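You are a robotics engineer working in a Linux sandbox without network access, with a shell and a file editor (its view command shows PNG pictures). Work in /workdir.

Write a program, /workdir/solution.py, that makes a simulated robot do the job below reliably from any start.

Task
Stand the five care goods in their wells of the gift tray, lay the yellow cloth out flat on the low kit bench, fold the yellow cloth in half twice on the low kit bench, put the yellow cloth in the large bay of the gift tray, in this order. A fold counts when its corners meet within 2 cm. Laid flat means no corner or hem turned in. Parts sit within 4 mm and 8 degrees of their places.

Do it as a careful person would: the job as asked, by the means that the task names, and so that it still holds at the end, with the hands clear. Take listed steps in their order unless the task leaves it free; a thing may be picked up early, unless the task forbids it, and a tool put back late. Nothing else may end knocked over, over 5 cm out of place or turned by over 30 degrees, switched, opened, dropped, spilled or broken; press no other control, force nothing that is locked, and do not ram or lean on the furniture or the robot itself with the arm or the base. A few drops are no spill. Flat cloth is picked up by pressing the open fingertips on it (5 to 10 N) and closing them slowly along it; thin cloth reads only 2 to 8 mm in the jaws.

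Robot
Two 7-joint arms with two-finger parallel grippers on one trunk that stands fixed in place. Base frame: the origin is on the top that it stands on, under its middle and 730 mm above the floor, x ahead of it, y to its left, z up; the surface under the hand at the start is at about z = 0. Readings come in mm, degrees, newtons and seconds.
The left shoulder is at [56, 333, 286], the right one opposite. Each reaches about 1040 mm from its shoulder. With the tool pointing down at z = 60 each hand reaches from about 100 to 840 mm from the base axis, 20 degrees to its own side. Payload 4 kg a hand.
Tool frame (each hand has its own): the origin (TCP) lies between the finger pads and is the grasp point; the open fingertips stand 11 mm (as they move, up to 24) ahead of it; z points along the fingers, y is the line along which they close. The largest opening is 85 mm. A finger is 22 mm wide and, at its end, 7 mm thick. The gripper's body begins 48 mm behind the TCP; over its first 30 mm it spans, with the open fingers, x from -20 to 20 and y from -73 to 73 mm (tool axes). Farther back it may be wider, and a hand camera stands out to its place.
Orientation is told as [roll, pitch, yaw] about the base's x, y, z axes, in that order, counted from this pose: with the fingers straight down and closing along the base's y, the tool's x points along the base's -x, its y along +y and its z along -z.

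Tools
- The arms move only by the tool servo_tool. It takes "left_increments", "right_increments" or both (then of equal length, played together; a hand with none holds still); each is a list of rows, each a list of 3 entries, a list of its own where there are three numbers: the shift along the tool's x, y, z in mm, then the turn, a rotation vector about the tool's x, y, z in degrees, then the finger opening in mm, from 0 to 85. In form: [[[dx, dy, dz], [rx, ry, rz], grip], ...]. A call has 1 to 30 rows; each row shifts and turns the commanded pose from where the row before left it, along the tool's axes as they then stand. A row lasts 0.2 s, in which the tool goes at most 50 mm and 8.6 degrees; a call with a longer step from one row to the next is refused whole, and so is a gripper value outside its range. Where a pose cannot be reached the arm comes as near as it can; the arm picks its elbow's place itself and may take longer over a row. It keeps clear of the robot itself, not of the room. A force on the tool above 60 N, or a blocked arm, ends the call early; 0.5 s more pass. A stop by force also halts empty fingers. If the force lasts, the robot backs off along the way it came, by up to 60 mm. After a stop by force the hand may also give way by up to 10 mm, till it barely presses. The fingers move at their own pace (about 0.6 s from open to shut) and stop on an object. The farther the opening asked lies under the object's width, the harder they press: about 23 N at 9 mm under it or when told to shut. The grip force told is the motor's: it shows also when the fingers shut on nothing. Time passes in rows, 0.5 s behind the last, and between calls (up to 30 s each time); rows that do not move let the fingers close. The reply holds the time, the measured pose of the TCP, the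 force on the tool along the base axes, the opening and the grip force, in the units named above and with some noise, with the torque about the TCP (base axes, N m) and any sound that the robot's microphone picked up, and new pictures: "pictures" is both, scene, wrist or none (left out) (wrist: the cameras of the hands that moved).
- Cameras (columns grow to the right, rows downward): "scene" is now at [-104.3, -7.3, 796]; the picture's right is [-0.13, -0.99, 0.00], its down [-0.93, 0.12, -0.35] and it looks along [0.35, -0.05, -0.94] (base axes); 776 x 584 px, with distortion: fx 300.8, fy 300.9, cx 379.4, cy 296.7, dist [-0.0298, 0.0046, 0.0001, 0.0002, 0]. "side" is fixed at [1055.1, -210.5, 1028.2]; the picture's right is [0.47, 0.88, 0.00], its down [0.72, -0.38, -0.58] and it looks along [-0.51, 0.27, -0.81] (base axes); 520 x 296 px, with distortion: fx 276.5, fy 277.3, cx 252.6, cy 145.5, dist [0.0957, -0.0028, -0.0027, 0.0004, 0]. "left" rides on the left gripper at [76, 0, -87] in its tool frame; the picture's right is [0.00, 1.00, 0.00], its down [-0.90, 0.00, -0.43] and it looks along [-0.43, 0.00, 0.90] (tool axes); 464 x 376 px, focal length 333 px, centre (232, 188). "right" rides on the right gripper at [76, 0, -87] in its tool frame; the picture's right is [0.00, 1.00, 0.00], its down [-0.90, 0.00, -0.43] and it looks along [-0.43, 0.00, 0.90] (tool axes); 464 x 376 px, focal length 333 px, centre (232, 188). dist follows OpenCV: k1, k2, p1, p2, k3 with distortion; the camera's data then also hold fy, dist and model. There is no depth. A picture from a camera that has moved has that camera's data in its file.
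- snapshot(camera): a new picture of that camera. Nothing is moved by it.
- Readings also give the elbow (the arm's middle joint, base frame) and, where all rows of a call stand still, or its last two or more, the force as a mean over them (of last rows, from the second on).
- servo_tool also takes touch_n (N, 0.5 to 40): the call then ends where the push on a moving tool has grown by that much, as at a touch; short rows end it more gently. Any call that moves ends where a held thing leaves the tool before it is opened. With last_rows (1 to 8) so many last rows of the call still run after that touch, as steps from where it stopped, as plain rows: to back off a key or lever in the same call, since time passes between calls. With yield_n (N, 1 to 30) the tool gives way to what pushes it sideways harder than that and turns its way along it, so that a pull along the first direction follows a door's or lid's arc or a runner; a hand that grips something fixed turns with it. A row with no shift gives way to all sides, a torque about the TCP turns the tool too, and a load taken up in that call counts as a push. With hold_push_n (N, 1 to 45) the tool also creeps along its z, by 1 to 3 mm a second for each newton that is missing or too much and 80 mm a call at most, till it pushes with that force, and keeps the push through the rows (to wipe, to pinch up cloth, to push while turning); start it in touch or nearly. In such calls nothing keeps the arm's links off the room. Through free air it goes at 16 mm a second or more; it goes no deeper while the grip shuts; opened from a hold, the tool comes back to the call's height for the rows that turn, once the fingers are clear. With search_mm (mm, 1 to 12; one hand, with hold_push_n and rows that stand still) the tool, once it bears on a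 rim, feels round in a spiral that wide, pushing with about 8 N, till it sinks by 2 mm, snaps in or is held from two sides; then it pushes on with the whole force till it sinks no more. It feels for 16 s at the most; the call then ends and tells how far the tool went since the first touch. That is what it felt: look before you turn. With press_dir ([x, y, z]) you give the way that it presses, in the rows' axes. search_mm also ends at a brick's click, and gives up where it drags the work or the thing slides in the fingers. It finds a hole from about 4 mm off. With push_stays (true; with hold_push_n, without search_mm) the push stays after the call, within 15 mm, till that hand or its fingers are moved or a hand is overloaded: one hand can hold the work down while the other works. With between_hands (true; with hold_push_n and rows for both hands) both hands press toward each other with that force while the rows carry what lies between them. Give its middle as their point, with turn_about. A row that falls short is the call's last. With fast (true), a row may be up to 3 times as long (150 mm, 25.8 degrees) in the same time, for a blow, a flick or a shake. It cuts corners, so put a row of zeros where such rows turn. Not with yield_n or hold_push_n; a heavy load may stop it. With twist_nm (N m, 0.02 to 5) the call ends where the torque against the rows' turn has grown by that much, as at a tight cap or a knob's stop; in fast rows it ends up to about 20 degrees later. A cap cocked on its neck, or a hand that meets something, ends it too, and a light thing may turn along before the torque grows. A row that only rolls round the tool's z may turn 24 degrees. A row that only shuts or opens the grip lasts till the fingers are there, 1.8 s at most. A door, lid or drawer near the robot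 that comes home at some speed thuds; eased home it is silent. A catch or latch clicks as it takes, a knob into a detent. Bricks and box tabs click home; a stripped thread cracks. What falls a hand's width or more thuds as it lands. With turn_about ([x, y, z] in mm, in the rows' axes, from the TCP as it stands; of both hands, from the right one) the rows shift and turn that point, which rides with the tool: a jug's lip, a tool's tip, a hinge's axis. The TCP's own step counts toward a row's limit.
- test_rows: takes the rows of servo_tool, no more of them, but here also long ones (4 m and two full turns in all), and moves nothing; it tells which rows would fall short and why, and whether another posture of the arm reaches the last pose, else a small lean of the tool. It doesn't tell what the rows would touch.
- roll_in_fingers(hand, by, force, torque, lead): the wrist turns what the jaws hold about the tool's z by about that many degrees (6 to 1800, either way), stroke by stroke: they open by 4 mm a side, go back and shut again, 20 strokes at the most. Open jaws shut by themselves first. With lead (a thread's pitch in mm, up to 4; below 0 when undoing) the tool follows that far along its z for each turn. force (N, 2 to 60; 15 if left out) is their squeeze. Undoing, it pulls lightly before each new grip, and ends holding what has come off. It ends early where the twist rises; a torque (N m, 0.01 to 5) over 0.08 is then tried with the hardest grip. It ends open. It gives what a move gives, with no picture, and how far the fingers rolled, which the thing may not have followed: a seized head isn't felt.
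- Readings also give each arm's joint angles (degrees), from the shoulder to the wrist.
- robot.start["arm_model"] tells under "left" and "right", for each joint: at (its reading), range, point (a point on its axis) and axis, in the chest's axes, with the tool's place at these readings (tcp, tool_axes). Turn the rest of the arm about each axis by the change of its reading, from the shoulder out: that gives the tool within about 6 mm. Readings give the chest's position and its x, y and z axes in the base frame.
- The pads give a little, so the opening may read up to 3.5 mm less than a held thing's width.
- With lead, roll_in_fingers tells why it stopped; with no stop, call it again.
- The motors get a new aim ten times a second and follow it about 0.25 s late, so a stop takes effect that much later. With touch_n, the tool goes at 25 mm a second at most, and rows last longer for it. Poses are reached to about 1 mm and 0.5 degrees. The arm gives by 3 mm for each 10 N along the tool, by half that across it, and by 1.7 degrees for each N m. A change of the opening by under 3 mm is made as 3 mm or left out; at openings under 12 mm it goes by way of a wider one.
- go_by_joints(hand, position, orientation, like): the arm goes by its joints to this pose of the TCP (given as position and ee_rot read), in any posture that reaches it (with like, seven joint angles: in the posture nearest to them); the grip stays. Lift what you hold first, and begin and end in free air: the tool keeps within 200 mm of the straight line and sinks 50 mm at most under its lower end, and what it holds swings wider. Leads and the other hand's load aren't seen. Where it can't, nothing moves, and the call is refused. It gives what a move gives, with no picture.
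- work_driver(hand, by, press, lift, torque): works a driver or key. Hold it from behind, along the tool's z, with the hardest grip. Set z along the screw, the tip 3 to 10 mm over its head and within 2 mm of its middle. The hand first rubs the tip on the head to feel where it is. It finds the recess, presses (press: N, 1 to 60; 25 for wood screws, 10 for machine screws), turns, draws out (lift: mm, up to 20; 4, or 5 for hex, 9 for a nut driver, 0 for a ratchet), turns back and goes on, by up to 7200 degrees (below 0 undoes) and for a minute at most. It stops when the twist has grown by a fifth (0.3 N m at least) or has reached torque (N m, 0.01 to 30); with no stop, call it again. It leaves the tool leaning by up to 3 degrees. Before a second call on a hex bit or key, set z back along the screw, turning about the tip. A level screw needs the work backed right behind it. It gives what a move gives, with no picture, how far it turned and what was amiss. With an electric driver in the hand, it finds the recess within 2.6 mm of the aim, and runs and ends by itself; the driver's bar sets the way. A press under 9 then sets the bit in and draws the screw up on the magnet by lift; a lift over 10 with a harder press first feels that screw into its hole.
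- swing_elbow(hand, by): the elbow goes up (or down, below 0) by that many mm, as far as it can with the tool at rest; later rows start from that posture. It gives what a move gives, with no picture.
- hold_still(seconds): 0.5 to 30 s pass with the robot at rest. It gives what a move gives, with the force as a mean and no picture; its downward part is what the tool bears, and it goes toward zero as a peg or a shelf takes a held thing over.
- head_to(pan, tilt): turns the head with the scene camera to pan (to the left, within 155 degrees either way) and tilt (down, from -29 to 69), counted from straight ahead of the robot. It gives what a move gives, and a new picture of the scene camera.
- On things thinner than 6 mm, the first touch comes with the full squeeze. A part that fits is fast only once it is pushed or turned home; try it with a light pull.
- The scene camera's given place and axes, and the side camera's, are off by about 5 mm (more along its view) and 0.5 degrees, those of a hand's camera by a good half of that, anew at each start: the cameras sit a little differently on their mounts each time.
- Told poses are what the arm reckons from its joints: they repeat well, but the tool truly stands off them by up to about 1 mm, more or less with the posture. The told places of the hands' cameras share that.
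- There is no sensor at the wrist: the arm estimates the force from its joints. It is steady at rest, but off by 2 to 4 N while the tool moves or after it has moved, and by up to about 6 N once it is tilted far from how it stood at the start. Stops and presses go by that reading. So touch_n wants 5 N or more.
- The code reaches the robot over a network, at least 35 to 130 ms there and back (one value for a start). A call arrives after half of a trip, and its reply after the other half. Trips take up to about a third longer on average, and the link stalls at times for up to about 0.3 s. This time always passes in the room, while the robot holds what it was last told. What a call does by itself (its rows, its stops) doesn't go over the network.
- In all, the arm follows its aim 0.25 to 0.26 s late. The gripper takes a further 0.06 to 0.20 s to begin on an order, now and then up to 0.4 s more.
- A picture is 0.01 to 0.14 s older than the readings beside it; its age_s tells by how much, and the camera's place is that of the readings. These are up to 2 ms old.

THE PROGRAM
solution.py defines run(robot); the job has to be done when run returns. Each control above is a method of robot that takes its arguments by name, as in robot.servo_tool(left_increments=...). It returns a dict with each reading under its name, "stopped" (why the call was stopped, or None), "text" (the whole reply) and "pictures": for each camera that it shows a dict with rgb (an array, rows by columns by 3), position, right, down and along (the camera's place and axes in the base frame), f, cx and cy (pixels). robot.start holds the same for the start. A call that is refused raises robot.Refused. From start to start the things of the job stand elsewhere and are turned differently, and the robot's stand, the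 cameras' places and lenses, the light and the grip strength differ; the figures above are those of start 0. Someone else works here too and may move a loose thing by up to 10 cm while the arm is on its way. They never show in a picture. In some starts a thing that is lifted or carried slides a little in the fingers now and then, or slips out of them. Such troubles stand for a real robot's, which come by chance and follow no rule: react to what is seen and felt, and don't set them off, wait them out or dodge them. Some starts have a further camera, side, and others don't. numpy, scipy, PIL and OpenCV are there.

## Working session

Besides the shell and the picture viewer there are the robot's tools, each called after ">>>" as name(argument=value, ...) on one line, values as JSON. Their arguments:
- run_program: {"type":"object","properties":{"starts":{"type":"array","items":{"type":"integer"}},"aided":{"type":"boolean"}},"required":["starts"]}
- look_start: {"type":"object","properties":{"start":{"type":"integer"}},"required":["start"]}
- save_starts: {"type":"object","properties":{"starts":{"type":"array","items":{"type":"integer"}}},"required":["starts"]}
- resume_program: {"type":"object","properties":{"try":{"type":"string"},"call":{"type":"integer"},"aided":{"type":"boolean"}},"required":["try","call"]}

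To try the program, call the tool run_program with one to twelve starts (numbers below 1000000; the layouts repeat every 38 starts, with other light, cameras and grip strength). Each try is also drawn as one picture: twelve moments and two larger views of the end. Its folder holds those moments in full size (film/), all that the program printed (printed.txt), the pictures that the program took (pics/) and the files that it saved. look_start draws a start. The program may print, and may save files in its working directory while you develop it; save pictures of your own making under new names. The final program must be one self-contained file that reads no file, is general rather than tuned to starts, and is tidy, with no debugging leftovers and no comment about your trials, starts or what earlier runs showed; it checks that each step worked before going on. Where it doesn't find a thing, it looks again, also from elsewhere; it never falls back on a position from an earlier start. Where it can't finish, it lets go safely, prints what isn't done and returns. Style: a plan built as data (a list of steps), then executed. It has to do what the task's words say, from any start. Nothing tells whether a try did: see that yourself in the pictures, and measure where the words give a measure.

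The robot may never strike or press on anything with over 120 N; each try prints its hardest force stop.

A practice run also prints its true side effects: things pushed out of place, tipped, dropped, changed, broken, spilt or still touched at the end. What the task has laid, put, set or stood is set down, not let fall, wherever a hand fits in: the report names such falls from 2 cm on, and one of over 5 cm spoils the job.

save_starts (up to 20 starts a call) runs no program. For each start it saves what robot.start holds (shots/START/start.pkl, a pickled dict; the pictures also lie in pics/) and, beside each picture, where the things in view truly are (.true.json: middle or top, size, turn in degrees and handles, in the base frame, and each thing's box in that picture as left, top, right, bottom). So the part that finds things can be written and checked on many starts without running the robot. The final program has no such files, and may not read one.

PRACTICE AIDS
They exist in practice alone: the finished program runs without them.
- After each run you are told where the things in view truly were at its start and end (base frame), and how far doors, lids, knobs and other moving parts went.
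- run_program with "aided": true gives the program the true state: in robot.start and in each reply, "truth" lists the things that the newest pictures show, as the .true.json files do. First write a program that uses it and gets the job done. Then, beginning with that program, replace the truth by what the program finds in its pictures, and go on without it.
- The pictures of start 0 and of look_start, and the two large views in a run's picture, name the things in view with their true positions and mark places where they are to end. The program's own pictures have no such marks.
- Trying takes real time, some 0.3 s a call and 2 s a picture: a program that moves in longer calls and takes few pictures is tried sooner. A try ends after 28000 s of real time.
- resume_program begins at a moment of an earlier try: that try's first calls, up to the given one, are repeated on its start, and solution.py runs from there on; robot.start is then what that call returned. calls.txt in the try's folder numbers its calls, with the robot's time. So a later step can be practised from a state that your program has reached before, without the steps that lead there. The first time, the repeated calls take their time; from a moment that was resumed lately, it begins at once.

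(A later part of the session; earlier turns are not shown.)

```bash
cd /workdir; cat dev/cloth.py
```

```text
# ---------------------------------------------------------------- handling the cloth

# xy is where the fingers meet. If anchored, the finger that lies toward `across` stays where it was set down.
Pinch = namedtuple('Pinch', 'xy across width anchored')
# length is what hangs under the fingers; gap is what the hands are drawn apart to, turning in line with each other.
Hold = namedtuple('Hold', 'pinches forward length gap lean splay force part level tilt', defaults=(None, 0, 0, 8, 0, 0, 0))
# Where cloth is laid: its middle, the height there, the headings allowed, how far it is dragged, what it is lifted over.
Spot = namedtuple('Spot', 'centre floor angles drags over lean', defaults=(0, None, (150, 100, 60), 0, 0))
Stance = namedtuple('Stance', 'centre angle gap z lean twist', defaults=(0,))
Plan = namedtuple('Plan', 'carry pinches pick lift lay')
SIGN = {'left': 1, 'right': -1}


def leaning(toward, angle):
    """The turn that moves the hand's body toward a direction."""
    return turn(angle * at(left_of(toward), 0))


def hem_pinch(tip, side, width):
    along = tip.sides[side]
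    inward = left_of(along) * np.sign(left_of(along) @ tip.sides[1 - side])
    return Pinch(tip.point + (width + 9) * along + 0.3 * width * inward, heading(along), width, True)


def blend(a, b, count):
    return [Stance(*(u + (v - u) * (k + 1) / count for u, v in zip(a, b))) for k in range(count)]


class Carry:
    """One or two hands that hold the cloth, as a pair; a stance's angle is the heading from the right to the left one."""

    def __init__(self, yaws, twists, forward, splay):
        self.hands, self.yaws, self.twists, self.forward, self.splay = list(yaws), yaws, twists, forward, splay

    def pose(self, hand, stance):
        out = SIGN[hand] * way(stance.angle)
        yaw = stance.angle + self.yaws[hand] + (stance.twist - 1) * self.twists[hand]
        R = leaning(way(stance.angle + self.forward), stance.lean) @ leaning(out, self.splay) @ rpy(0, 0, yaw)
        return at(stance.centre + out * stance.gap / 2, stance.z) - tip_length(0) * R[:, 2], R

    def paths(self, stances):
        return {hand: [self.pose(hand, stance) for stance in stances] for hand in self.hands}


class Handler:
    """Looks at the cloth, draws it along the bench, picks it up and lays it down."""

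    def __init__(self, arms, bench):
        self.arms, self.bench = arms, bench
        self.where = bench.heap.p[:2] if bench.heap else None
        bench.heap = None
        grid = Chart((400, 0), 120, 0, 10).points.reshape(-1, 3)
        self.centre = grid[(np.minimum(self.room(grid), 250) - 0.4 * np.linalg.norm(grid - [410, 0, 0], axis=1)).argmax(), :2]

    def room(self, points):
        """How far points on the bench lie from its edges, the things on it and the robot's own feet."""
        feet = [np.linalg.norm(points[:, :2] - foot[:2], axis=1) - 110 for foot in (*self.arms.shoulder.values(), np.zeros(2))]
        return np.min([self.bench.top.inset(points), *feet] + [solid.distance(points) for solid in self.bench.solids()], 0)

    def park(self, hand):
        arms = self.arms
        p, home = arms.pose(hand)[0], (arms.shoulder[hand] + [280, SIGN[hand] * 240, -60], rpy(0, 0, 180 + 30 * SIGN[hand]))
        if np.linalg.norm(p - home[0]) > 20:
            arms.go({hand: [(at(p, max(p[2], 135)),), (*home, 85)]})
        if np.linalg.norm(arms.pose(hand)[0] - home[0]) > 40:
            log('PARK by joints')
            arms.go_by_joints(hand, *home)
        arms.straighten(hand)

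    def glance(self, pan):
        """Where the head camera sees the cloth, or None."""
        self.arms.now = self.arms.robot.head_to(pan=pan, tilt=62)
        self.bench.note_heap([View(self.arms.now['pictures']['scene'])], self.bench.top.p, 720)
        heap, self.bench.heap = self.bench.heap, None
        return heap and heap.p[:2]

    def see(self, distance=420, floor=0):
        """Finds the cloth and takes its outline."""
        self.park('right')
        for pan in (0, 0, 25, -25, 50):
            where = self.glance(pan) if self.where is None else self.where
            if where is None:
                continue
            log('  SEE', where)
            sheet = Sheet(self.bench.look(at(where, floor), distance, 15, (-115, 0, 115)), where, floor)
            keep(self.arms, self.bench, sheet, where); self.C1 = (truth(self.arms) or {}).get('own_corners', np.zeros((4, 3)))
            self.where = sheet.middle if sheet.share > 0.04 else None
            if self.where is not None and np.linalg.norm(sheet.middle - where) < (90 if sheet.whole else 30):
                log('SHEET', int(100 * sheet.share), sheet.middle, oc(self.arms))
                return sheet
        return None

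    def route(self, carry, pick, angle, hold, spot, drag):
        """The stances that lift the cloth till it hangs, and those that then lay it down by drawing it forward."""
        forward, length = way(angle + carry.forward), hold.length
        start, gap = spot.centre - forward * (length / 2 + drag), hold.gap or pick.gap * (1.005 if hold.part else 1.015)
        low = pick._replace(z=45 if hold.gap else length + 25, lean=0)
        profile = ((0, length + 35, 0), (5, length + 10, 0), (0.6 * drag + 15, length - 24, 0.1),
                   (length + drag - 40, 30, 0.8), (length + drag, 6 + 0.25 * hold.lean, 1))
        lay = [Stance(start + s * forward, angle, gap, spot.floor + z, spot.lean + (hold.lean - spot.lean) * share) for s, z, share in profile]
        high = lay[0]._replace(centre=start if spot.over or not gap else spot.centre, gap=gap - 15 * bool(hold.gap), z=length + 35 + spot.over)
        lift = blend(low, high, 2 + int(abs(angle - pick.angle) / 20) + 2 * bool(spot.over))
        if spot.over:
            lift = [stance._replace(z=min(2 * stance.z - low.z, high.z)) for stance in lift]
        return [low] + lift, lay

    def margin(self, carry, stances, hold, spot):
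        """How much room the arms and the laid cloth have on a route; below 0 it can't be taken."""
        arms, paths, worst = self.arms, carry.paths(stances), 30
        for hand, poses in paths.items():
            rolls = np.unwrap([arms.posture(hand, *pose).roll for pose in poses], period=360)
            worst = min(worst, 162 - np.abs(rolls).max(), *(arms.ease(hand, *pose, passing=True) for pose in poses))
            if worst < 0:
                return worst
            worst = min(worst, 20 + clearance(hand_balls(16 if hold.tilt else 40, 0), poses, self.bench.solids()).min() * 5)
        if len(paths) == 2:
            worst = min(worst, *(3 * arms.apart(*poses) for poses in zip(paths['left'], paths['right'])))
        end, forward = stances[-1], way(stances[-1].angle + carry.forward)
        cloth = [at(end.centre - back * forward + side * (end.gap / 2 + 30) * way(end.angle), 0)
                 for back in np.linspace(-20, hold.length + 30, 5) for side in (-1, 0, 1)]
        if spot.floor:
            return min(worst, *(np.linalg.norm(stance.centre - arms.shoulder['left'][:2]) / 2 - 57 for stance in stances))
        return min(worst, self.room(np.array(cloth)).min() / 2 + 3)

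    def plan(self, hold, spot):
        """Chooses the hands, how they are turned and which way the cloth is laid: (worth, Plan or None)."""
        best, pair = (0, None), len(hold.pinches) == 2
        orders = [dict(zip(order, hold.pinches)) for order in itertools.permutations(HANDS, len(hold.pinches))]
        for pinches in orders:
            places = np.array([pinches[hand].xy for hand in HANDS if hand in pinches])
            angle = 90 + wrap(heading(places[0] - places[-1]) - 90) if pair else hold.forward
            if pair and abs(angle - 90) > 115:
                continue
            pick = Stance(places.mean(0), angle, np.linalg.norm(places[0] - places[-1]), 0.2 * hold.tilt, hold.tilt, 1)
            twists = {h: wrap(p.across - angle - 180 * (h == 'left')) * bool(hold.gap) for h, p in pinches.items()}
            forwards = (90, -90) if hold.forward is None else (math.copysign(90, wrap(hold.forward - angle)) * pair,)
            ends = (spot.angles or range(0, 181, 15)) if pair else [a + k for a in spot.angles or range(0, 360, 15) for k in (-360, 0, 360) if abs(a + k - angle) < 270]
            for forward, *flips in itertools.product(forwards, *[(90, -90)] * len(pinches)):
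                carry = Carry({h: p.across + flip - angle for (h, p), flip in zip(pinches.items(), flips)}, twists, forward, hold.splay)
                if any(self.arms.ease(hand, *carry.pose(hand, pick)) < 0 for hand in pinches):
                    continue
                for end, drag in itertools.product(sorted(ends, key=lambda end: abs(end - angle)), spot.drags):
                    bias = (1 if 'left' in pinches else 0.5) / (1 + abs(end - angle) / 200) * drag
                    if 10 * bias > best[0]:
                        lift, lay = self.route(carry, pick, end, hold, spot, drag)
                        worth = bias * min(self.margin(carry, [pick] + lift + lay, hold, spot), 10)
                        best = (worth, Plan(carry, pinches, pick, lift, lay)) if worth > best[0] else best
        log('  plan', best[0], best[1] and [list(best[1][1]), round(best[1][2].angle), round(best[1][4][0].angle), best[1][0].forward, round(np.linalg.norm(best[1][4][0].centre-best[1][4][-1].centre)-hold.length)])
        return best

    def touch(self, hands, floor=0):
        self.arms.go({h: [(at(self.arms.pose(h)[0], floor + 10),)] for h in hands}, step=4, touch_n=6)

    def slide_fingers(self, widths, anchors, force):
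        """Slides the pressing fingertips to new openings; an anchor is the side of the finger that keeps its place."""
        rows = {}
        for hand, width in widths.items():
            before = self.arms.grip[hand]
            steps = [before] + [before + (width - before) * share for share in (0, 0.3, 0.6, 1, 1)]
            rows[hand] = [[[0, anchors[hand] * (a - b) / 2, tip_length(a) - tip_length(b)], [0, 0, 0], b] for a, b in zip(steps, steps[1:])]
        self.arms.play(rows, hold_push_n=force)

    def pinch(self, plan, anchors, hold, top):
        """Pinches the cloth up with each hand, coming down from the height top."""
        arms, (carry, pinches, pick) = self.arms, plan[:3]

        def over(hand, z):
            p, R = carry.pose(hand, pick._replace(z=0))
            return p - z * R[:, 2] - anchors[hand] * pinches[hand].width / 2 * R[:, 1] * [1, 1, -1], R, pinches[hand].width
        for hand in HANDS:
            if hand not in pinches:
                self.park(hand)
                continue
            p, R, width = over(hand, top + 65)
            here = arms.pose(hand)[0]
            aside = at(-way(pick.angle) * max(0, 220 - pick.gap), 0) * (hand == 'right' and len(pinches) == 2)
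            arms.go({hand: [(at(here, max(here[2], 135)),), (p + aside, R, width), (p,)]})
        for z in (top + 4, top):
            arms.go({h: [over(h, z), (None,)] for h in pinches}, step=25)
        log('   aim', *[arms.pose(h)[0] - over(h, top)[0] for h in pinches])
        if hold.part:
            loose, closed = pinches
            self.gather(plan, closed, hold)
            rise = RISE
            p, R = carry.pose(closed, pick._replace(z=4.5 + rise, gap=2 * math.sqrt(pick.gap ** 2 - rise ** 2) - pick.gap))
            arms.go({closed: [(p, R)]}, step=10)
            if WATCH: stage(arms, 'cone', 'wrist', pinches)
            self.gather(plan, loose, hold)
        else:
            self.touch(pinches)
            self.nip(plan) if hold.tilt else self.slide_fingers(dict.fromkeys(pinches, 0), anchors, hold.force)
        log('   shut', *[arms.pose(h)[0] - carry.pose(h, pick)[0] for h in pinches], [arms.width(h) for h in pinches])
        if WATCH: stage(arms, 'shut', 'wrist', pinches)
        arms.go(carry.paths([pick._replace(z=45)]), step=15)
        if WATCH: C = stage(arms, 'z40', 'wrist', pinches)
        if hold.part:
            x = np.sort((C[:, :2] - pick.centre) @ way(pick.angle + 90)); x0 = np.sort((self.C0[:, :2] - pick.centre) @ way(pick.angle + 90))
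            log('   stagger', x[1] - x[0] + x[3] - x[2], x0[1] - x0[0] + x0[3] - x0[2])
            return arms.width(loose) > 2.12 and self.holding(pinches)
        return self.holding(pinches)

    def gather(self, plan, hand, hold):
        """Pushes two layers up into a tent, then shuts on it without pressing, so that the lower one isn't held back."""
        arms = self.arms
        self.touch([hand])
        self.slide_fingers({hand: hold.part}, {hand: 0}, hold.force)
        arms.go({hand: [raised(arms.pose(hand), 3.5 + 0.36 * hold.force)]})
        if WATCH and hand == plan.carry.hands[0]: stage(arms, 'part', 'wrist', plan.pinches)
        arms.go({hand: [plan.carry.pose(hand, plan.pick._replace(z=hold.level))] + [(None, None, w) for w in np.linspace(hold.part, 0, 5)] + [(None,)]})

    def nip(self, plan):
        """Shuts leaning fingers on a raised edge; the lower one skims the bench, the upper one comes straight down."""
        arms, hand = self.arms, plan.carry.hands[0]
        arms.go({hand: [raised(arms.pose(hand), 2.5)]})
        (p, R), width = arms.pose(hand), arms.grip[hand]
        show(arms, '   nip', [hand]); stage(arms, 'open', 'wrist', [hand])
        step = R[:, 1] * [1, 1, -1] * np.sign(R[2, 1])
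        arms.go({hand: [(p + step * (width - max(w, 4)) / 2 - UP, R, w) for w in np.linspace(width, 0, 7)] + [(None,)]})

    def holding(self, hands):
        return all(self.arms.width(hand) > 0.5 for hand in hands)

    def let_go(self, plan, anchors, pressing, lifted=True):
        """Opens the fingers, either smoothing the pinched ridge out or just over the cloth, and draws the hands back."""
        arms, hands = self.arms, plan.carry.hands
        if pressing:
            self.touch(hands)
            self.slide_fingers({h: plan.pinches[h].width + 4 + 10 * (not lifted) for h in hands}, anchors, 6)
        else:
            arms.go({h: [(None, None, 26), (None,)] for h in hands})
        end = plan.lay[-1] if lifted else plan.pick
        arms.go({h: [backed(arms.pose(h), 20), (at(arms.pose(h)[0], 100), plan.carry.pose(h, end._replace(lean=end.lean / 3))[1])] for h in hands}, step=25)
        if len(hands) == 2:
            (p, _), (q, _) = map(arms.pose, HANDS)
            arms.go({'right': [(q + unit(q - p) * max(0, 230 - np.linalg.norm(q - p)),)]})

    def shake(self, hand):
        """Flicks the hanging cloth so that its folds drop open."""
        p = self.arms.pose(hand)[0]
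        side = at(left_of(unit((p - self.arms.shoulder[hand])[:2])), 0)
        stage(self.arms, 'hung', 'wrist', [hand])
        self.arms.go({hand: [(p - 145 * UP,), (p,)] * 5 + [(None,)] * 3}, step=148, fast=True)
        stage(self.arms, 'flicked', 'wrist', [hand])
        self.arms.go({hand: [(p + k * 70 * side - 20 * UP,) for k in (1, -1) * 4] + [(p,)] + [(None,)] * 8}, step=148, fast=True)
        stage(self.arms, 'swung', 'wrist', [hand])

    def relay(self, hold, spot, plan, top=14):
        """Picks the cloth up, lets it hang and lays it down; true if it stayed in the fingers."""
        arms, (carry, pinches, pick, lift, lay) = self.arms, plan
        anchors = {h: p.anchored * np.sign(carry.pose(h, pick)[1][:2, 1] @ way(p.across)) for h, p in pinches.items()}
        log(' HOLD', 1, [np.round(p.xy).tolist() for p in hold.pinches]); log('  plan', list(pinches), round(pick.angle), round(lay[0].angle), carry.forward)
        self.C0 = np.array(self.C1)
        if not self.pinch(plan, anchors, hold, top):
            show(arms, '  MISSED', pinches)
            self.let_go(plan, anchors, True, False)
            return False
        arms.go(carry.paths(lift), step=25)
        if hold.gap and self.holding(pinches):
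            arms.go(carry.paths([lift[-1]._replace(gap=hold.gap)]), step=2.5, touch_n=7)
            lay = [stance._replace(gap=np.linalg.norm(arms.pose('left')[0] - arms.pose('right')[0])) for stance in lay]
        if spot.over and not spot.floor:
            self.shake(carry.hands[0])
        show(arms, '  up', pinches)
        if WATCH: stage(arms, 'up', 'wrist', pinches)
        for _ in range(3):
            if not arms.go(carry.paths(lay[:1] * 3 + lay[1:]), step=25):
                break
        show(arms, '  laid', pinches)
        if WATCH: stage(arms, 'laid', 'wrist', pinches)
        held = self.holding(pinches)
        self.let_go(plan, anchors, not hold.lean and not spot.floor)
        self.where = spot.centre
        return held

    def tow_path(self, sheet, xy):
        """A curve along which a point of the cloth draws the rest after it to the free middle of the bench."""
        t = np.linspace(0, 1, 13)[:, None, None]
        vias = Chart((xy + self.centre) / 2, 320, 0, 40).points[..., :2].reshape(-1, 2)
        ends = self.centre + 165 * circle(18)
        paths = (1 - t) ** 2 * xy + 2 * t * (1 - t) * np.repeat(vias, len(ends), 0) + t ** 2 * np.tile(ends, (len(vias), 1))
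        trail = [np.tile(sheet.middle, (paths.shape[1], 1))]
        for points in paths[1:]:
            lag = np.linalg.norm(points - trail[-1], axis=1, keepdims=True)
            trail.append(points + (trail[-1] - points) * np.minimum(1, max(150, np.linalg.norm(xy - sheet.middle)) / lag))
        lead = paths - trail
        lags, angles = np.linalg.norm(lead, axis=-1), np.degrees(np.unwrap(np.arctan2(lead[..., 1], lead[..., 0]), axis=0))
        hand, cloth = (self.room(np.pad(np.reshape(p, (-1, 2)), ((0, 0), (0, 1)))).reshape(lags.shape) for p in (paths, trail))
        length = np.linalg.norm(np.diff(paths, axis=0), axis=-1).sum(0)
        worth = (np.minimum(cloth, 190).mean(0) - 0.7 * np.linalg.norm(trail[-1] - self.centre, axis=1) - 0.15 * np.abs(length - 620)
                 - 400 * np.maximum(0.85 - lags.min(0) / lags[0], 0) - 5 * np.maximum(70 - hand[2:].min(0), 0))
        for k in np.argsort(-worth)[:400:4]:
            yield paths[:, k], angles[:, k]

    def tow(self, tip, paths):
        """Presses on a corner and draws it along the first of the paths that an arm can follow."""
        arms, outward = self.arms, heading(-sum(tip.sides))
        for (points, angles), hand, flip in itertools.product(paths, HANDS, (0, 180)):
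            yaws = outward + flip + angles - angles[0] + np.linspace(0, 1, len(angles)) * wrap(angles[0] - outward)
            poses = [(at(xy, 25), rpy(0, 0, yaw)) for xy, yaw in zip(points, yaws)]
            if (min(arms.ease(hand, *pose) for pose in poses) > 1 and clearance(hand_balls(22, 22), poses, self.bench.solids()).min() > 0
                    and np.abs(np.diff([arms.posture(hand, *pose).roll for pose in poses])).max() < 180):
                break
        else:
            return False
        log(' HOLD', 1, np.round(points[::3]).tolist()); log('  plan tow', hand, angles[[0, -1]])
        self.park(HANDS[hand == 'left'])
        here = arms.pose(hand)[0]
        arms.go({hand: [(at(here, max(here[2], 135)),), (at(points[0], 110), poses[0][1], 22), (at(points[0], 42),), (None,)]})
        self.touch([hand])
        arms.go({hand: [(at(p, arms.pose(hand)[0][2]), R) for p, R in poses[:1] + poses]}, step=16, angle=6, hold_push_n=7)
        show(arms, '  towed', [hand])
        arms.go({hand: [raised(arms.pose(hand), 15), raised(arms.pose(hand), 90)]}, step=25)
        self.where = points[-1] - 150 * way(angles[-1])
        return True

    def stretch(self, a, b, by):
        """Presses on two places and draws them apart; false if the hands can't reach them."""
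        arms, options = self.arms, []
        for ends, *flips in itertools.product(((a, b), (b, a)), *[range(0, 360, 90)] * 2):
            poses = {h: (at(xy, 42), rpy(0, 0, heading(a - b) + flip)) for h, xy, flip in zip(HANDS, ends, flips)}
            room = clearance(hand_balls(22, 22), list(poses.values()), self.bench.solids()).min() - 15
            options.append((min(*(arms.ease(h, *poses[h]) for h in HANDS), arms.apart(*poses.values()) / 2, room), poses))
        ease, poses = max(options, key=lambda option: option[0])
        log(' HOLD', 1, np.round([a, b]).tolist()); log('  plan stretch', ease)
        if ease < 3:
            return False
        for hand, (p, R) in poses.items():
            here = arms.pose(hand)[0]
            arms.go({hand: [(at(here, max(here[2], 135)),), (at(p, 110), R, 22), (p,)]})
        self.touch(HANDS)
        arms.go({h: [(None,), (arms.pose(h)[0] + at(by * unit(poses[h][0][:2] - (a + b) / 2), 0),)] for h in HANDS}, step=3, hold_push_n=7)
        arms.go({h: [raised(arms.pose(h), 15), raised(arms.pose(h), 110)] for h in HANDS}, step=25)
        self.where = (a + b) / 2
        return True


def second_fold(loose, crease):
    """The hold across the middle of the halved cloth; the hands stand back to back, as near as they can."""
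    line, (outer, width, part, force, level) = unit(crease - loose), V2
    pinches = tuple(Pinch(p, heading(line) + 90, width, False) for p in (loose + outer * line, crease - 6 * line))
    return Hold(pinches, None, SIDE / 2 - 14, lean=25, splay=3, force=force, part=part, level=level)


class Folder(Handler):
    """Lays the cloth flat, folds it and puts it in the tray."""

    def __init__(self, arms, bench):
        super().__init__(arms, bench)
        self.sheet = self.short = self.crease = self.closed = None

    def hang(self, sheet, a, b, width):
        """Hangs the cloth from the hem between two corners and lays it out."""
        hold = Hold((hem_pinch(a, 0, width), hem_pinch(b, 1, width)), heading(-left_of(b.point - a.point)), SIDE - 25, SIDE - 2 * width - 7)
        spot = Spot(self.centre, drags=(60,))
        plan = self.plan(hold, spot)[1]
        return bool(plan) and self.relay(hold, spot, plan, 22) is not None

    def shake_out(self, xy, across):
        """Lifts the cloth by one place till it hangs free and lays it in the middle of the bench."""
        hold, spot = Hold((Pinch(xy, across + 90, 44, False),), across, 1.2 * SIDE), Spot(self.centre, drags=(60,), over=60)
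        plan = self.plan(hold, spot)[1]
        return bool(plan) and self.relay(hold, spot, plan, 45) is not None

    def draw_out(self, sheet, tip):
        return self.tow(tip, self.tow_path(sheet, tip.point + 27 * unit(sum(tip.sides))))

    def smooth(self, sheet, tip):
        outward = unit(tip.point - sheet.middle)
        done = self.tow(tip, [(np.linspace(tip.point - 26 * outward, tip.point + 24 * outward, 4), np.full(4, heading(outward)))])
        self.where = sheet.middle + 30 * outward
        return done

    def square(self, sheet, allowed):
        """Pulls the shorter diagonal of a skewed cloth out; false if it needs none or can't be reached."""
        a, b = min(sheet.corners[::2], sheet.corners[1::2], key=lambda ends: np.linalg.norm(ends[0] - ends[1]))
        lack = math.sqrt(2) * SIDE - np.linalg.norm(a - b)
        log('  lack', lack)
        self.short = unit(b - a) if self.short is None else self.short
        return lack > allowed and self.stretch(a + 30 * unit(b - a), b + 30 * unit(a - b), lack / 2 + 2)

    def moves(self, sheet, stalled):
        """What may open the cloth further: (merit, place, action)."""
        corners = sorted((tip for tip in sheet.tips if tip.worth > 0.12), key=lambda tip: tip.index)
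        flaws = {tip.index: sheet.flaw(tip.point) for tip in sheet.tips}
        for a, b in itertools.permutations(corners, 2):
            chord = b.point - a.point
            between = [tip for tip in corners if 0 < (tip.index - a.index) % len(sheet.ring) < (b.index - a.index) % len(sheet.ring)]
            beyond = np.mean((sheet.chart.points[sheet.mask > 0][:, :2] - a.point) @ left_of(chord) < 0)
            if 150 < np.linalg.norm(chord) < SIDE + 5:
                chance = a.worth * b.worth * np.prod([1 - tip.worth for tip in between]) * np.interp(beyond, (0.1, 0.45), (1, 0.15))
                log('   pair', a.point, b.point, round(100 * beyond), round(100 * chance))
                yield 2 * chance, (a.point + b.point) / 2, functools.partial(self.hang, sheet, a, b, 44 + 6 * (stalled % 2))
        for tip in sheet.tips:
            yield 0.02 + 0.6 * tip.worth * (sheet.share < 0.81) * 0.2 ** stalled, tip.point, functools.partial(self.draw_out, sheet, tip)
            if sheet.share > 0.895 and stalled < 3 and tip.worth > 0.05:
                yield 2 + flaws[tip.index] / 100, tip.point, functools.partial(self.smooth, sheet, tip)
            inward = unit(sum(tip.sides))
            yield (0.01 + 5 * (stalled > 3) + 0.4 * (stalled > 0 and sheet.share < 0.6)) * (0.2 + tip.worth), tip.point, functools.partial(self.shake_out, tip.point + 32 * inward, heading(-inward))
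        for across in (0, 90):
            yield 0.001, sheet.middle, functools.partial(self.shake_out, sheet.middle, across)

    def lay_flat(self):
        best, stalled, stretches, tried = 0, 0, 0, []
        for _ in range(ROUNDS):
            sheet = self.sheet = self.see()
            if not sheet:
                return False
            best, stalled = (sheet.share, 0) if sheet.share > best + 0.02 else (best, stalled + 1)
            flaw = max(map(sheet.flaw, sheet.corners))
            log(' misfit', np.array(sheet.misfit(SIDE, SIDE)), np.array(list(map(sheet.flaw, sheet.corners))))
            if sheet.share > 0.89 and max(sheet.misfit(SIDE - 8, SIDE - 8)) < 16 and flaw < 15 + 3 * stalled:
                if self.square(sheet, 9 + 5 * stretches):
                    stretches += 1
                    continue
                if flaw < 12 + 3 * stalled and self.first_fold(sheet):
                    return True
            moves = [(merit * 0.25 ** sum(np.linalg.norm(place - old) < 15 for old in tried[-3:]), place, action) for merit, place, action in self.moves(sheet, stalled)]
            for merit, place, action in sorted(moves, key=lambda move: -move[0]):
                log('  try', action.func.__name__, round(100 * merit))
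                if action():
                    tried.append(place)
                    self.short = self.short if action.func == self.smooth else None
                    best, stalled = (0, 0) if action.func == self.shake_out else (best, stalled)
                    break
        return False

    def fold_angles(self):
        """The headings of the first crease that let both hands make the second one."""
        ends = {a: SIDE / 4 * way(a + 90) for a in range(0, 181, 15)}
        worths = {a: self.plan(second_fold(self.centre - end, self.centre + end), Spot(self.centre))[0] for a, end in ends.items()}
        return [a for a in worths if worths[a] >= 0.8 * max(worths.values())]

    def first_fold(self, sheet):
        """The hold, spot and plan for folding the flat cloth, or None."""
        middles, options = (sheet.corners + np.roll(sheet.corners, 1, 0)) / 2, []
        for a, b in (middles[::2], middles[1::2]):
            line = unit(b - a)
            hold = Hold(tuple(Pinch(p, heading(line) + 90, 40, False) for p in (a + 14 * line, b - 14 * line)), None, SIDE / 2 - 10, lean=25)
            spot = Spot(self.centre, angles=self.fold_angles)
            worth, plan = self.plan(hold, spot)
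            suits = plan and self.short @ way(plan.pick.angle) * (self.short @ way(plan.pick.angle + plan.carry.forward)) < 0
            options.append((worth * (4 if suits else 1), plan, hold, spot))
        _, plan, hold, spot = max(options, key=lambda option: option[0])
        return plan and (hold, spot, plan)

    def fold_once(self):
        hold, spot, plan = self.first_fold(self.sheet)
        self.crease = way(plan.lay[0].angle + plan.carry.forward)
        self.sheet = self.relay(hold, spot, plan) and self.see(350)
        if self.sheet: log(' misfit', np.array(self.sheet.misfit(SIDE, SIDE / 2)), np.array(list(map(self.sheet.flaw, self.sheet.corners))))
        return bool(self.sheet) and max(self.sheet.misfit(SIDE, SIDE / 2)) < 9

    def fold_again(self):
        for attempt in range(3):
            middles = (self.sheet.corners + np.roll(self.sheet.corners, 1, 0)) / 2
            loose, crease = (middles[pick(middles @ self.crease)] for pick in (np.argmin, np.argmax))
            hold, spot = second_fold(loose, crease), Spot(self.centre)
            plan = self.plan(hold, spot)[1]
            if not plan:
                return False
            self.spine = way(plan.lay[0].angle + plan.carry.forward)
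            done = self.relay(hold, spot, plan, 24)
            self.sheet = self.see(290 if done else 350)
            if not self.sheet:
                return False
            log(' misfit', np.array(self.sheet.misfit(SIDE / 2, SIDE / (1 + done))), np.array(list(map(self.sheet.flaw, self.sheet.corners))))
            if done:
                return max(self.sheet.misfit(SIDE / 2, SIDE / 2)) < 14
            log('STEP fold_again retry'); log('STEP fold_once True')
        return False

    def pack(self):
        """Takes the packet by the middle of its raised spine and draws it over the rim into the bay."""
        p, R = self.bench.tray
        corners = Sheet(self.sheet.views, self.sheet.middle, 11).corners
        middles = (corners + np.roll(corners, 1, 0)) / 2
        k = (middles @ self.spine).argmax()
        inward = left_of(unit(corners[k] - corners[k - 1]))
        tilt, inset, width = V3
        hold = Hold((Pinch(middles[k] + inset * inward, heading(inward), width, True),), heading(-inward), SIDE / 2 - 12, lean=25, tilt=tilt)
        spot = Spot((p + R @ [-6, 35, 0])[:2], Tray.FLOOR, [heading(R[:, 0])], (62,), 80, 38)
        plan = self.plan(hold, spot)[1]
        if not plan or not self.relay(hold, spot, plan, 12):
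            return False
        stage(self.arms, 'free', 'wrist', plan.carry.hands)
        self.sheet = self.see(260, Tray.FLOOR)
        return bool(self.sheet)
```

>>> run_program(starts=[0,4,7,37,25,27,36,17,30,22,5,14], aided=true)

```text
start 0: the program ran to its end; ended at 308 s after 102 calls; force stops 0; side effects: none; picture: runs/028_start0/film.png
truly, at the start (base frame, mm): tin of table wax middle [458.0, 497.0, 22.0], turned 179.0 degrees; small oil bottle middle [564.0, 493.0, 17.0], turned -140.0 degrees; turned wax dauber middle [375.0, 619.0, 36.0], turned 57.0 degrees; blue filler stick middle [345.0, 651.0, 33.0], turned -49.0 degrees; red rubbing block middle [421.0, 690.0, 24.0], turned -90.0 degrees; yellow cloth middle [648.0, 372.0, 18.0], its own corners [[719.0, 419.0, 1.0], [616.0, 445.0, 1.0], [555.0, 298.0, 1.0], [738.0, 358.0, 5.0]], 29% lying open; low kit bench top [304.0, 92.0, 0.0], turned -135.0 degrees; large bay of the gift tray top [297.0, 396.0, 6.0], turned -135.0 degrees; care goods board middle [426.0, 592.0, 10.0], turned -136.0 degrees; gift tray middle [322.0, 371.0, 13.0], turned -135.0 degrees
truly, at the end (base frame, mm): tin of table wax middle [458.0, 497.0, 22.0], turned 179.0 degrees; small oil bottle middle [564.0, 493.0, 17.0], turned -140.0 degrees; turned wax dauber middle [375.0, 619.0, 36.0], turned 57.0 degrees; red rubbing block middle [421.0, 690.0, 24.0], turned -90.0 degrees; yellow cloth middle [299.0, 397.0, 9.0], its own corners [[300.0, 298.0, 7.0], [297.0, 303.0, 8.0], [294.0, 297.0, 9.0], [292.0, 302.0, 14.0]], 27% lying open; low kit bench top [304.0, 92.0, 0.0], turned -135.0 degrees; large bay of the gift tray top [297.0, 396.0, 6.0], turned -135.0 degrees; gift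 tray middle [322.0, 371.0, 13.0], turned -135.0 degrees; care goods board middle [426.0, 592.0, 10.0], turned -136.0 degrees; rough oak board middle [42.0, -651.0, 61.0], turned 45.0 degrees
[True, 8, 11, 11]

start 4: the program ran to its end; ended at 420 s after 149 calls; force stops 0; side effects: none; picture: runs/028_start4/film.png
truly, at the start (base frame, mm): tin of table wax middle [521.0, 518.0, 22.0], turned -85.0 degrees; small oil bottle middle [634.0, 542.0, 17.0], turned 55.0 degrees; turned wax dauber middle [427.0, 557.0, 36.0], turned 104.0 degrees; blue filler stick middle [534.0, 602.0, 33.0], turned -49.0 degrees; red rubbing block middle [369.0, 680.0, 15.0], turned 131.0 degrees; yellow cloth middle [648.0, 393.0, 16.0], its own corners [[703.0, 460.0, 4.0], [588.0, 440.0, 1.0], [579.0, 315.0, 14.0], [731.0, 379.0, 2.0]], 28% lying open; low kit bench top [304.0, 92.0, 0.0], turned -135.0 degrees; large bay of the gift tray top [297.0, 396.0, 6.0], turned -135.0 degrees; care goods board middle [471.0, 591.0, 10.0], turned -125.0 degrees; gift tray middle [322.0, 371.0, 13.0], turned -135.0 degrees
truly, at the end (base frame, mm): tin of table wax middle [521.0, 518.0, 22.0], turned -85.0 degrees; small oil bottle middle [634.0, 542.0, 17.0], turned 55.0 degrees; turned wax dauber middle [427.0, 557.0, 36.0], turned 104.0 degrees; blue filler stick middle [534.0, 602.0, 33.0], turned -49.0 degrees; red rubbing block middle [369.0, 680.0, 15.0], turned 131.0 degrees; yellow cloth middle [296.0, 390.0, 10.0], its own corners [[288.0, 301.0, 7.0], [296.0, 291.0, 8.0], [301.0, 290.0, 10.0], [305.0, 294.0, 19.0]], 26% lying open; low kit bench top [304.0, 92.0, 0.0], turned -135.0 degrees; large bay of the gift tray top [297.0, 396.0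, 6.0], turned -135.0 degrees; gift tray middle [322.0, 371.0, 13.0], turned -135.0 degrees; care goods board middle [471.0, 591.0, 10.0], turned -125.0 degrees; rough oak board middle [42.0, -651.0, 61.0], turned 45.0 degrees
[True, 10, 23, 22]

start 7: the program ran to its end; ended at 327 s after 114 calls; force stops 0; side effects: none; picture: runs/028_start7/film.png
truly, at the start (base frame, mm): tin of table wax middle [357.0, 659.0, 20.0], turned 68.0 degrees; small oil bottle middle [588.0, 504.0, 17.0], turned -141.0 degrees; turned wax dauber middle [374.0, 563.0, 36.0], turned -74.0 degrees; blue filler stick middle [428.0, 607.0, 33.0], turned -12.0 degrees; red rubbing block middle [403.0, 728.0, 13.0], turned -44.0 degrees; yellow cloth middle [640.0, 371.0, 17.0], its own corners [[696.0, 443.0, 1.0], [586.0, 406.0, 1.0], [573.0, 276.0, 1.0], [741.0, 364.0, 2.0]], 30% lying open; low kit bench top [304.0, 92.0, 0.0], turned -135.0 degrees; large bay of the gift tray top [297.0, 396.0, 6.0], turned -135.0 degrees; care goods board middle [436.0, 585.0, 10.0], turned -141.0 degrees; gift tray middle [322.0, 371.0, 13.0], turned -135.0 degrees
truly, at the end (base frame, mm): tin of table wax middle [357.0, 659.0, 20.0], turned 68.0 degrees; small oil bottle middle [588.0, 504.0, 17.0], turned -141.0 degrees; turned wax dauber middle [374.0, 563.0, 36.0], turned -74.0 degrees; blue filler stick middle [428.0, 607.0, 33.0], turned -12.0 degrees; red rubbing block middle [403.0, 728.0, 13.0], turned -44.0 degrees; yellow cloth middle [299.0, 391.0, 11.0], its own corners [[297.0, 288.0, 7.0], [307.0, 296.0, 10.0], [267.0, 332.0, 7.0], [299.0, 292.0, 7.0]], 25% lying open; low kit bench top [304.0, 92.0, 0.0], turned -135.0 degrees; large bay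 of the gift tray top [297.0, 396.0, 6.0], turned -135.0 degrees; gift tray middle [322.0, 371.0, 13.0], turned -135.0 degrees; care goods board middle [436.0, 585.0, 10.0], turned -141.0 degrees; rough oak board middle [42.0, -651.0, 61.0], turned 45.0 degrees
[True, 7, 28, 54]

start 37: the program ran to its end; ended at 328 s after 115 calls; force stops 0; side effects: none; picture: runs/028_start37/film.png
truly, at the start (base frame, mm): tin of table wax middle [432.0, 492.0, 22.0], turned -139.0 degrees; small oil bottle middle [456.0, 593.0, 51.0], turned 39.0 degrees; turned wax dauber middle [362.0, 642.0, 36.0], turned 179.0 degrees; blue filler stick middle [508.0, 659.0, 24.0], turned 13.0 degrees; red rubbing block middle [526.0, 506.0, 21.0], turned -96.0 degrees; yellow cloth middle [644.0, 404.0, 15.0], its own corners [[708.0, 464.0, 4.0], [596.0, 466.0, 1.0], [607.0, 391.0, 37.0], [762.0, 391.0, 4.0]], 28% lying open; low kit bench top [304.0, 92.0, 0.0], turned -135.0 degrees; large bay of the gift tray top [297.0, 396.0, 6.0], turned -135.0 degrees; care goods board middle [426.0, 572.0, 10.0], turned -139.0 degrees; gift tray middle [322.0, 371.0, 13.0], turned -135.0 degrees
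truly, at the end (base frame, mm): tin of table wax middle [432.0, 492.0, 22.0], turned -139.0 degrees; small oil bottle middle [456.0, 593.0, 51.0], turned 39.0 degrees; turned wax dauber middle [362.0, 642.0, 36.0], turned 179.0 degrees; blue filler stick middle [508.0, 659.0, 24.0], turned 13.0 degrees; red rubbing block middle [526.0, 506.0, 21.0], turned -96.0 degrees; yellow cloth middle [300.0, 396.0, 9.0], its own corners [[301.0, 296.0, 7.0], [296.0, 302.0, 8.0], [294.0, 296.0, 9.0], [297.0, 296.0, 11.0]], 26% lying open; low kit bench top [304.0, 92.0, 0.0], turned -135.0 degrees; large bay of the gift tray top [297.0, 396.0, 6.0], turned -135.0 degrees; gift tray middle [322.0, 371.0, 13.0], turned -135.0 degrees; care goods board middle [426.0, 572.0, 10.0], turned -139.0 degrees; rough oak board middle [42.0, -651.0, 61.0], turned 45.0 degrees
[True, 6, 11, 8]

start 25: the program ran to its end; ended at 281 s after 95 calls; force stops 0; side effects: none; picture: runs/028_start25/film.png
truly, at the start (base frame, mm): tin of table wax middle [475.0, 505.0, 22.0], turned -94.0 degrees; small oil bottle middle [468.0, 621.0, 51.0], turned 78.0 degrees; turned wax dauber middle [343.0, 611.0, 36.0], turned -62.0 degrees; blue filler stick middle [390.0, 477.0, 20.0], turned -80.0 degrees; red rubbing block middle [391.0, 687.0, 20.0], turned 81.0 degrees; yellow cloth middle [647.0, 441.0, 18.0], its own corners [[737.0, 504.0, 4.0], [605.0, 481.0, 1.0], [588.0, 437.0, 26.0], [730.0, 386.0, 5.0]], 23% lying open; low kit bench top [304.0, 92.0, 0.0], turned -135.0 degrees; large bay of the gift tray top [297.0, 396.0, 6.0], turned -135.0 degrees; care goods board middle [445.0, 576.0, 10.0], turned -139.0 degrees; gift tray middle [322.0, 371.0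, 13.0], turned -135.0 degrees
truly, at the end (base frame, mm): tin of table wax middle [475.0, 505.0, 22.0], turned -94.0 degrees; small oil bottle middle [468.0, 621.0, 51.0], turned 78.0 degrees; turned wax dauber middle [343.0, 611.0, 36.0], turned -62.0 degrees; blue filler stick middle [390.0, 477.0, 20.0], turned -80.0 degrees; red rubbing block middle [391.0, 687.0, 20.0], turned 81.0 degrees; yellow cloth middle [408.0, -38.0, 5.0], its own corners [[359.0, 57.0, 1.0], [356.0, 45.0, 3.0], [299.0, -42.0, 1.0], [299.0, -49.0, 1.0]], 31% lying open; low kit bench top [304.0, 92.0, 0.0], turned -135.0 degrees; large bay of the gift tray top [297.0, 396.0, 6.0], turned -135.0 degrees; rough oak board middle [42.0, -651.0, 61.0], turned 45.0 degrees; banding parts board middle [361.0, -134.0, -214.0], turned -135.0 degrees; oak pressure bar middle [424.0, -198.0, -205.0], turned -135.0 degrees; gift tray middle [322.0, 371.0, 13.0], turned -135.0 degrees
[True, 3, 122]

start 27: the program ran to its end; ended at 330 s after 117 calls; force stops 0; side effects: none; picture: runs/028_start27/film.png
truly, at the start (base frame, mm): tin of table wax middle [529.0, 521.0, 22.0], turned -87.0 degrees; small oil bottle middle [528.0, 631.0, 51.0], turned -2.0 degrees; turned wax dauber middle [417.0, 602.0, 36.0], turned -83.0 degrees; blue filler stick middle [435.0, 446.0, 24.0], turned 33.0 degrees; red rubbing block middle [339.0, 589.0, 22.0], turned -144.0 degrees; yellow cloth middle [635.0, 387.0, 16.0], its own corners [[717.0, 461.0, 2.0], [594.0, 429.0, 1.0], [609.0, 365.0, 39.0], [749.0, 369.0, 4.0]], 32% lying open; low kit bench top [304.0, 92.0, 0.0], turned -135.0 degrees; large bay of the gift tray top [297.0, 396.0, 6.0], turned -135.0 degrees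; care goods board middle [467.0, 579.0, 10.0], turned -127.0 degrees; gift tray middle [322.0, 371.0, 13.0], turned -135.0 degrees
truly, at the end (base frame, mm): tin of table wax middle [529.0, 521.0, 22.0], turned -87.0 degrees; small oil bottle middle [528.0, 631.0, 51.0], turned -2.0 degrees; turned wax dauber middle [417.0, 602.0, 36.0], turned -83.0 degrees; blue filler stick middle [435.0, 446.0, 24.0], turned 33.0 degrees; red rubbing block middle [339.0, 589.0, 22.0], turned -144.0 degrees; yellow cloth middle [292.0, 393.0, 10.0], its own corners [[213.0, 375.0, 7.0], [206.0, 376.0, 12.0], [192.0, 391.0, 11.0], [193.0, 391.0, 9.0]], 26% lying open; low kit bench top [304.0, 92.0, 0.0], turned -135.0 degrees; large bay of the gift tray top [297.0, 396.0, 6.0], turned -135.0 degrees; gift tray middle [322.0, 371.0, 13.0], turned -135.0 degrees; care goods board middle [467.0, 579.0, 10.0], turned -127.0 degrees; rough oak board middle [42.0, -651.0, 61.0], turned 45.0 degrees
[True, 3, 10, 27]

start 36: the program ran to its end; ended at 333 s after 117 calls; force stops 0; side effects: none; picture: runs/028_start36/film.png
truly, at the start (base frame, mm): tin of table wax middle [478.0, 473.0, 22.0], turned -58.0 degrees; small oil bottle middle [530.0, 584.0, 51.0], turned 105.0 degrees; turned wax dauber middle [476.0, 742.0, 14.0], turned -47.0 degrees; blue filler stick middle [411.0, 620.0, 33.0], turned 8.0 degrees; red rubbing block middle [501.0, 658.0, 20.0], turned -28.0 degrees; yellow cloth middle [676.0, 370.0, 16.0], its own corners [[749.0, 432.0, 15.0], [631.0, 427.0, 1.0], [630.0, 357.0, 42.0], [788.0, 354.0, 5.0]], 26% lying open; low kit bench top [304.0, 92.0, 0.0], turned -135.0 degrees; large bay of the gift tray top [297.0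, 396.0, 6.0], turned -135.0 degrees; care goods board middle [443.0, 567.0, 10.0], turned -133.0 degrees; gift tray middle [322.0, 371.0, 13.0], turned -135.0 degrees
truly, at the end (base frame, mm): tin of table wax middle [478.0, 473.0, 22.0], turned -58.0 degrees; small oil bottle middle [530.0, 584.0, 51.0], turned 105.0 degrees; turned wax dauber middle [476.0, 742.0, 14.0], turned -47.0 degrees; blue filler stick middle [411.0, 620.0, 33.0], turned 8.0 degrees; red rubbing block middle [501.0, 658.0, 20.0], turned -28.0 degrees; yellow cloth middle [299.0, 393.0, 9.0], its own corners [[303.0, 294.0, 7.0], [297.0, 298.0, 8.0], [295.0, 293.0, 9.0], [297.0, 296.0, 11.0]], 27% lying open; low kit bench top [304.0, 92.0, 0.0], turned -135.0 degrees; large bay of the gift tray top [297.0, 396.0, 6.0], turned -135.0 degrees; gift tray middle [322.0, 371.0, 13.0], turned -135.0 degrees; care goods board middle [443.0, 567.0, 10.0], turned -133.0 degrees; rough oak board middle [42.0, -651.0, 61.0], turned 45.0 degrees
[True, 5, 12, 8]

start 17: the program ran to its end; ended at 326 s after 117 calls; force stops 0; side effects: none; picture: runs/028_start17/film.png
truly, at the start (base frame, mm): tin of table wax middle [409.0, 514.0, 22.0], turned 29.0 degrees; small oil bottle middle [583.0, 581.0, 42.0], turned 27.0 degrees; turned wax dauber middle [505.0, 413.0, 14.0], turned 48.0 degrees; blue filler stick middle [464.0, 598.0, 33.0], turned -136.0 degrees; red rubbing block middle [542.0, 646.0, 13.0], turned 23.0 degrees; yellow cloth middle [634.0, 384.0, 16.0], its own corners [[715.0, 446.0, 1.0], [596.0, 433.0, 1.0], [519.0, 257.0, 1.0], [715.0, 322.0, 2.0]], 37% lying open; low kit bench top [304.0, 92.0, 0.0], turned -135.0 degrees; large bay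 of the gift tray top [297.0, 396.0, 6.0], turned -135.0 degrees; gift tray middle [322.0, 371.0, 13.0], turned -135.0 degrees; care goods board middle [437.0, 578.0, 10.0], turned -136.0 degrees
truly, at the end (base frame, mm): tin of table wax middle [409.0, 514.0, 22.0], turned 29.0 degrees; small oil bottle middle [583.0, 581.0, 42.0], turned 27.0 degrees; turned wax dauber middle [505.0, 413.0, 14.0], turned 48.0 degrees; blue filler stick middle [464.0, 598.0, 33.0], turned -136.0 degrees; red rubbing block middle [542.0, 646.0, 13.0], turned 23.0 degrees; yellow cloth middle [298.0, 394.0, 8.0], its own corners [[298.0, 292.0, 8.0], [301.0, 299.0, 11.0], [298.0, 297.0, 7.0], [296.0, 294.0, 8.0]], 26% lying open; low kit bench top [304.0, 92.0, 0.0], turned -135.0 degrees; large bay of the gift tray top [297.0, 396.0, 6.0], turned -135.0 degrees; gift tray middle [322.0, 371.0, 13.0], turned -135.0 degrees; care goods board middle [437.0, 578.0, 10.0], turned -136.0 degrees; rough oak board middle [42.0, -651.0, 61.0], turned 45.0 degrees
[True, 5, 9, 8]

start 30: the program ran to its end; ended at 329 s after 114 calls; force stops 0; side effects: none; picture: runs/028_start30/film.png
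truly, at the start (base frame, mm): tin of table wax middle [452.0, 464.0, 22.0], turned 153.0 degrees; small oil bottle middle [571.0, 590.0, 42.0], turned -30.0 degrees; turned wax dauber middle [392.0, 604.0, 36.0], turned -70.0 degrees; blue filler stick middle [494.0, 670.0, 24.0], turned 117.0 degrees; red rubbing block middle [296.0, 617.0, 13.0], turned -17.0 degrees; yellow cloth middle [667.0, 394.0, 18.0], its own corners [[714.0, 469.0, 1.0], [629.0, 400.0, 1.0], [611.0, 295.0, 1.0], [769.0, 431.0, 3.0]], 31% lying open; low kit bench top [304.0, 92.0, 0.0], turned -135.0 degrees; large bay of the gift tray top [297.0, 396.0, 6.0], turned -135.0 degrees; care goods board middle [435.0, 570.0, 10.0], turned -134.0 degrees; gift tray middle [322.0, 371.0, 13.0], turned -135.0 degrees
truly, at the end (base frame, mm): tin of table wax middle [452.0, 464.0, 22.0], turned 153.0 degrees; small oil bottle middle [571.0, 590.0, 42.0], turned -30.0 degrees; turned wax dauber middle [392.0, 604.0, 36.0], turned -70.0 degrees; blue filler stick middle [494.0, 670.0, 24.0], turned 117.0 degrees; red rubbing block middle [296.0, 617.0, 13.0], turned -17.0 degrees; yellow cloth middle [294.0, 392.0, 8.0], its own corners [[195.0, 394.0, 7.0], [200.0, 386.0, 11.0], [192.0, 387.0, 10.0], [193.0, 391.0, 9.0]], 26% lying open; low kit bench top [304.0, 92.0, 0.0], turned -135.0 degrees; large bay of the gift tray top [297.0, 396.0, 6.0], turned -135.0 degrees; gift tray middle [322.0, 371.0, 13.0], turned -135.0 degrees; care goods board middle [435.0, 570.0, 10.0], turned -134.0 degrees; rough oak board middle [42.0, -651.0, 61.0], turned 45.0 degrees
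[True, 3, 12, 10]

start 22: the program ran to its end; ended at 330 s after 116 calls; force stops 0; side effects: none; picture: runs/028_start22/film.png
truly, at the start (base frame, mm): tin of table wax middle [482.0, 480.0, 19.0], turned 155.0 degrees; small oil bottle middle [604.0, 614.0, 17.0], turned -63.0 degrees; turned wax dauber middle [430.0, 684.0, 36.0], turned -168.0 degrees; blue filler stick middle [478.0, 585.0, 33.0], turned -44.0 degrees; red rubbing block middle [384.0, 508.0, 21.0], turned 57.0 degrees; yellow cloth middle [647.0, 413.0, 16.0], its own corners [[700.0, 495.0, 1.0], [602.0, 433.0, 1.0], [579.0, 312.0, 1.0], [767.0, 420.0, 2.0]], 32% lying open; low kit bench top [304.0, 92.0, 0.0], turned -135.0 degrees; large bay of the gift tray top [297.0, 396.0, 6.0], turned -135.0 degrees; care goods board middle [447.0, 589.0, 10.0], turned -150.0 degrees; gift tray middle [322.0, 371.0, 13.0], turned -135.0 degrees
truly, at the end (base frame, mm): tin of table wax middle [482.0, 480.0, 19.0], turned 155.0 degrees; small oil bottle middle [604.0, 614.0, 17.0], turned -63.0 degrees; turned wax dauber middle [430.0, 684.0, 36.0], turned -168.0 degrees; blue filler stick middle [478.0, 585.0, 33.0], turned -44.0 degrees; red rubbing block middle [384.0, 508.0, 21.0], turned 57.0 degrees; yellow cloth middle [296.0, 395.0, 9.0], its own corners [[296.0, 293.0, 7.0], [301.0, 299.0, 12.0], [294.0, 301.0, 7.0], [294.0, 296.0, 7.0]], 26% lying open; low kit bench top [304.0, 92.0, 0.0], turned -135.0 degrees; large bay of the gift tray top [297.0, 396.0, 6.0], turned -135.0 degrees; gift tray middle [322.0, 371.0, 13.0], turned -135.0 degrees; care goods board middle [447.0, 589.0, 10.0], turned -150.0 degrees; rough oak board middle [42.0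, -651.0, 61.0], turned 45.0 degrees
[True, 5, 11, 9]

start 5: the program ran to its end; ended at 277 s after 93 calls; force stops 0; side effects: none; picture: runs/028_start5/film.png
truly, at the start (base frame, mm): tin of table wax middle [481.0, 463.0, 19.0], turned 117.0 degrees; small oil bottle middle [463.0, 719.0, 42.0], turned 158.0 degrees; turned wax dauber middle [472.0, 581.0, 36.0], turned 100.0 degrees; blue filler stick middle [370.0, 538.0, 33.0], turned 68.0 degrees; red rubbing block middle [509.0, 655.0, 15.0], turned -136.0 degrees; yellow cloth middle [671.0, 348.0, 14.0], its own corners [[759.0, 429.0, 1.0], [618.0, 421.0, 1.0], [557.0, 255.0, 2.0], [739.0, 310.0, 1.0]], 37% lying open; low kit bench top [304.0, 92.0, 0.0], turned -135.0 degrees; large bay of the gift tray top [297.0, 396.0, 6.0], turned -135.0 degrees; care goods board middle [436.0, 576.0, 10.0], turned -133.0 degrees; gift tray middle [322.0, 371.0, 13.0], turned -135.0 degrees
truly, at the end (base frame, mm): tin of table wax middle [481.0, 463.0, 19.0], turned 117.0 degrees; small oil bottle middle [463.0, 719.0, 42.0], turned 158.0 degrees; turned wax dauber middle [472.0, 581.0, 36.0], turned 100.0 degrees; blue filler stick middle [370.0, 538.0, 33.0], turned 68.0 degrees; red rubbing block middle [509.0, 655.0, 15.0], turned -136.0 degrees; yellow cloth middle [422.0, -23.0, 5.0], its own corners [[326.0, 30.0, 1.0], [363.0, 46.0, 2.0], [368.0, 55.0, 1.0], [364.0, 50.0, 12.0]], 28% lying open; low kit bench top [304.0, 92.0, 0.0], turned -135.0 degrees; large bay of the gift tray top [297.0, 396.0, 6.0], turned -135.0 degrees; rough oak board middle [42.0, -651.0, 61.0], turned 45.0 degrees; banding parts board middle [361.0, -134.0, -214.0], turned -135.0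 degrees; oak pressure bar middle [424.0, -198.0, -205.0], turned -135.0 degrees; gift tray middle [322.0, 371.0, 13.0], turned -135.0 degrees
[True, 15, 49]

start 14: the program ran to its end; ended at 269 s after 94 calls; force stops 0; side effects: none; picture: runs/028_start14/film.png
truly, at the start (base frame, mm): tin of table wax middle [557.0, 553.0, 22.0], turned -173.0 degrees; small oil bottle middle [480.0, 637.0, 51.0], turned 32.0 degrees; turned wax dauber middle [366.0, 563.0, 36.0], turned 142.0 degrees; blue filler stick middle [399.0, 597.0, 33.0], turned 3.0 degrees; red rubbing block middle [434.0, 700.0, 21.0], turned -158.0 degrees; yellow cloth middle [623.0, 375.0, 15.0], its own corners [[701.0, 450.0, 3.0], [584.0, 419.0, 1.0], [522.0, 288.0, 1.0], [747.0, 353.0, 3.0]], 35% lying open; low kit bench top [304.0, 92.0, 0.0], turned -135.0 degrees; large bay of the gift tray top [297.0, 396.0, 6.0], turned -135.0 degrees; care goods board middle [448.0, 566.0, 10.0], turned -142.0 degrees; gift tray middle [322.0, 371.0, 13.0], turned -135.0 degrees
truly, at the end (base frame, mm): tin of table wax middle [557.0, 553.0, 22.0], turned -173.0 degrees; small oil bottle middle [480.0, 637.0, 51.0], turned 32.0 degrees; turned wax dauber middle [366.0, 563.0, 36.0], turned 142.0 degrees; blue filler stick middle [399.0, 597.0, 33.0], turned 3.0 degrees; red rubbing block middle [434.0, 700.0, 21.0], turned -158.0 degrees; yellow cloth middle [174.0, 246.0, 20.0], its own corners [[222.0, 235.0, 1.0], [266.0, 240.0, 1.0], [258.0, 255.0, 1.0], [172.0, 229.0, 1.0]], 20% lying open; low kit bench top [304.0, 92.0, 0.0], turned -135.0 degrees; large bay of the gift tray top [297.0, 396.0, 6.0], turned -135.0 degrees; gift tray middle [322.0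, 371.0, 13.0], turned -135.0 degrees; care goods board middle [448.0, 566.0, 10.0], turned -142.0 degrees; rough oak board middle [42.0, -651.0, 61.0], turned 45.0 degrees
[True, 8, 8, 95]
```

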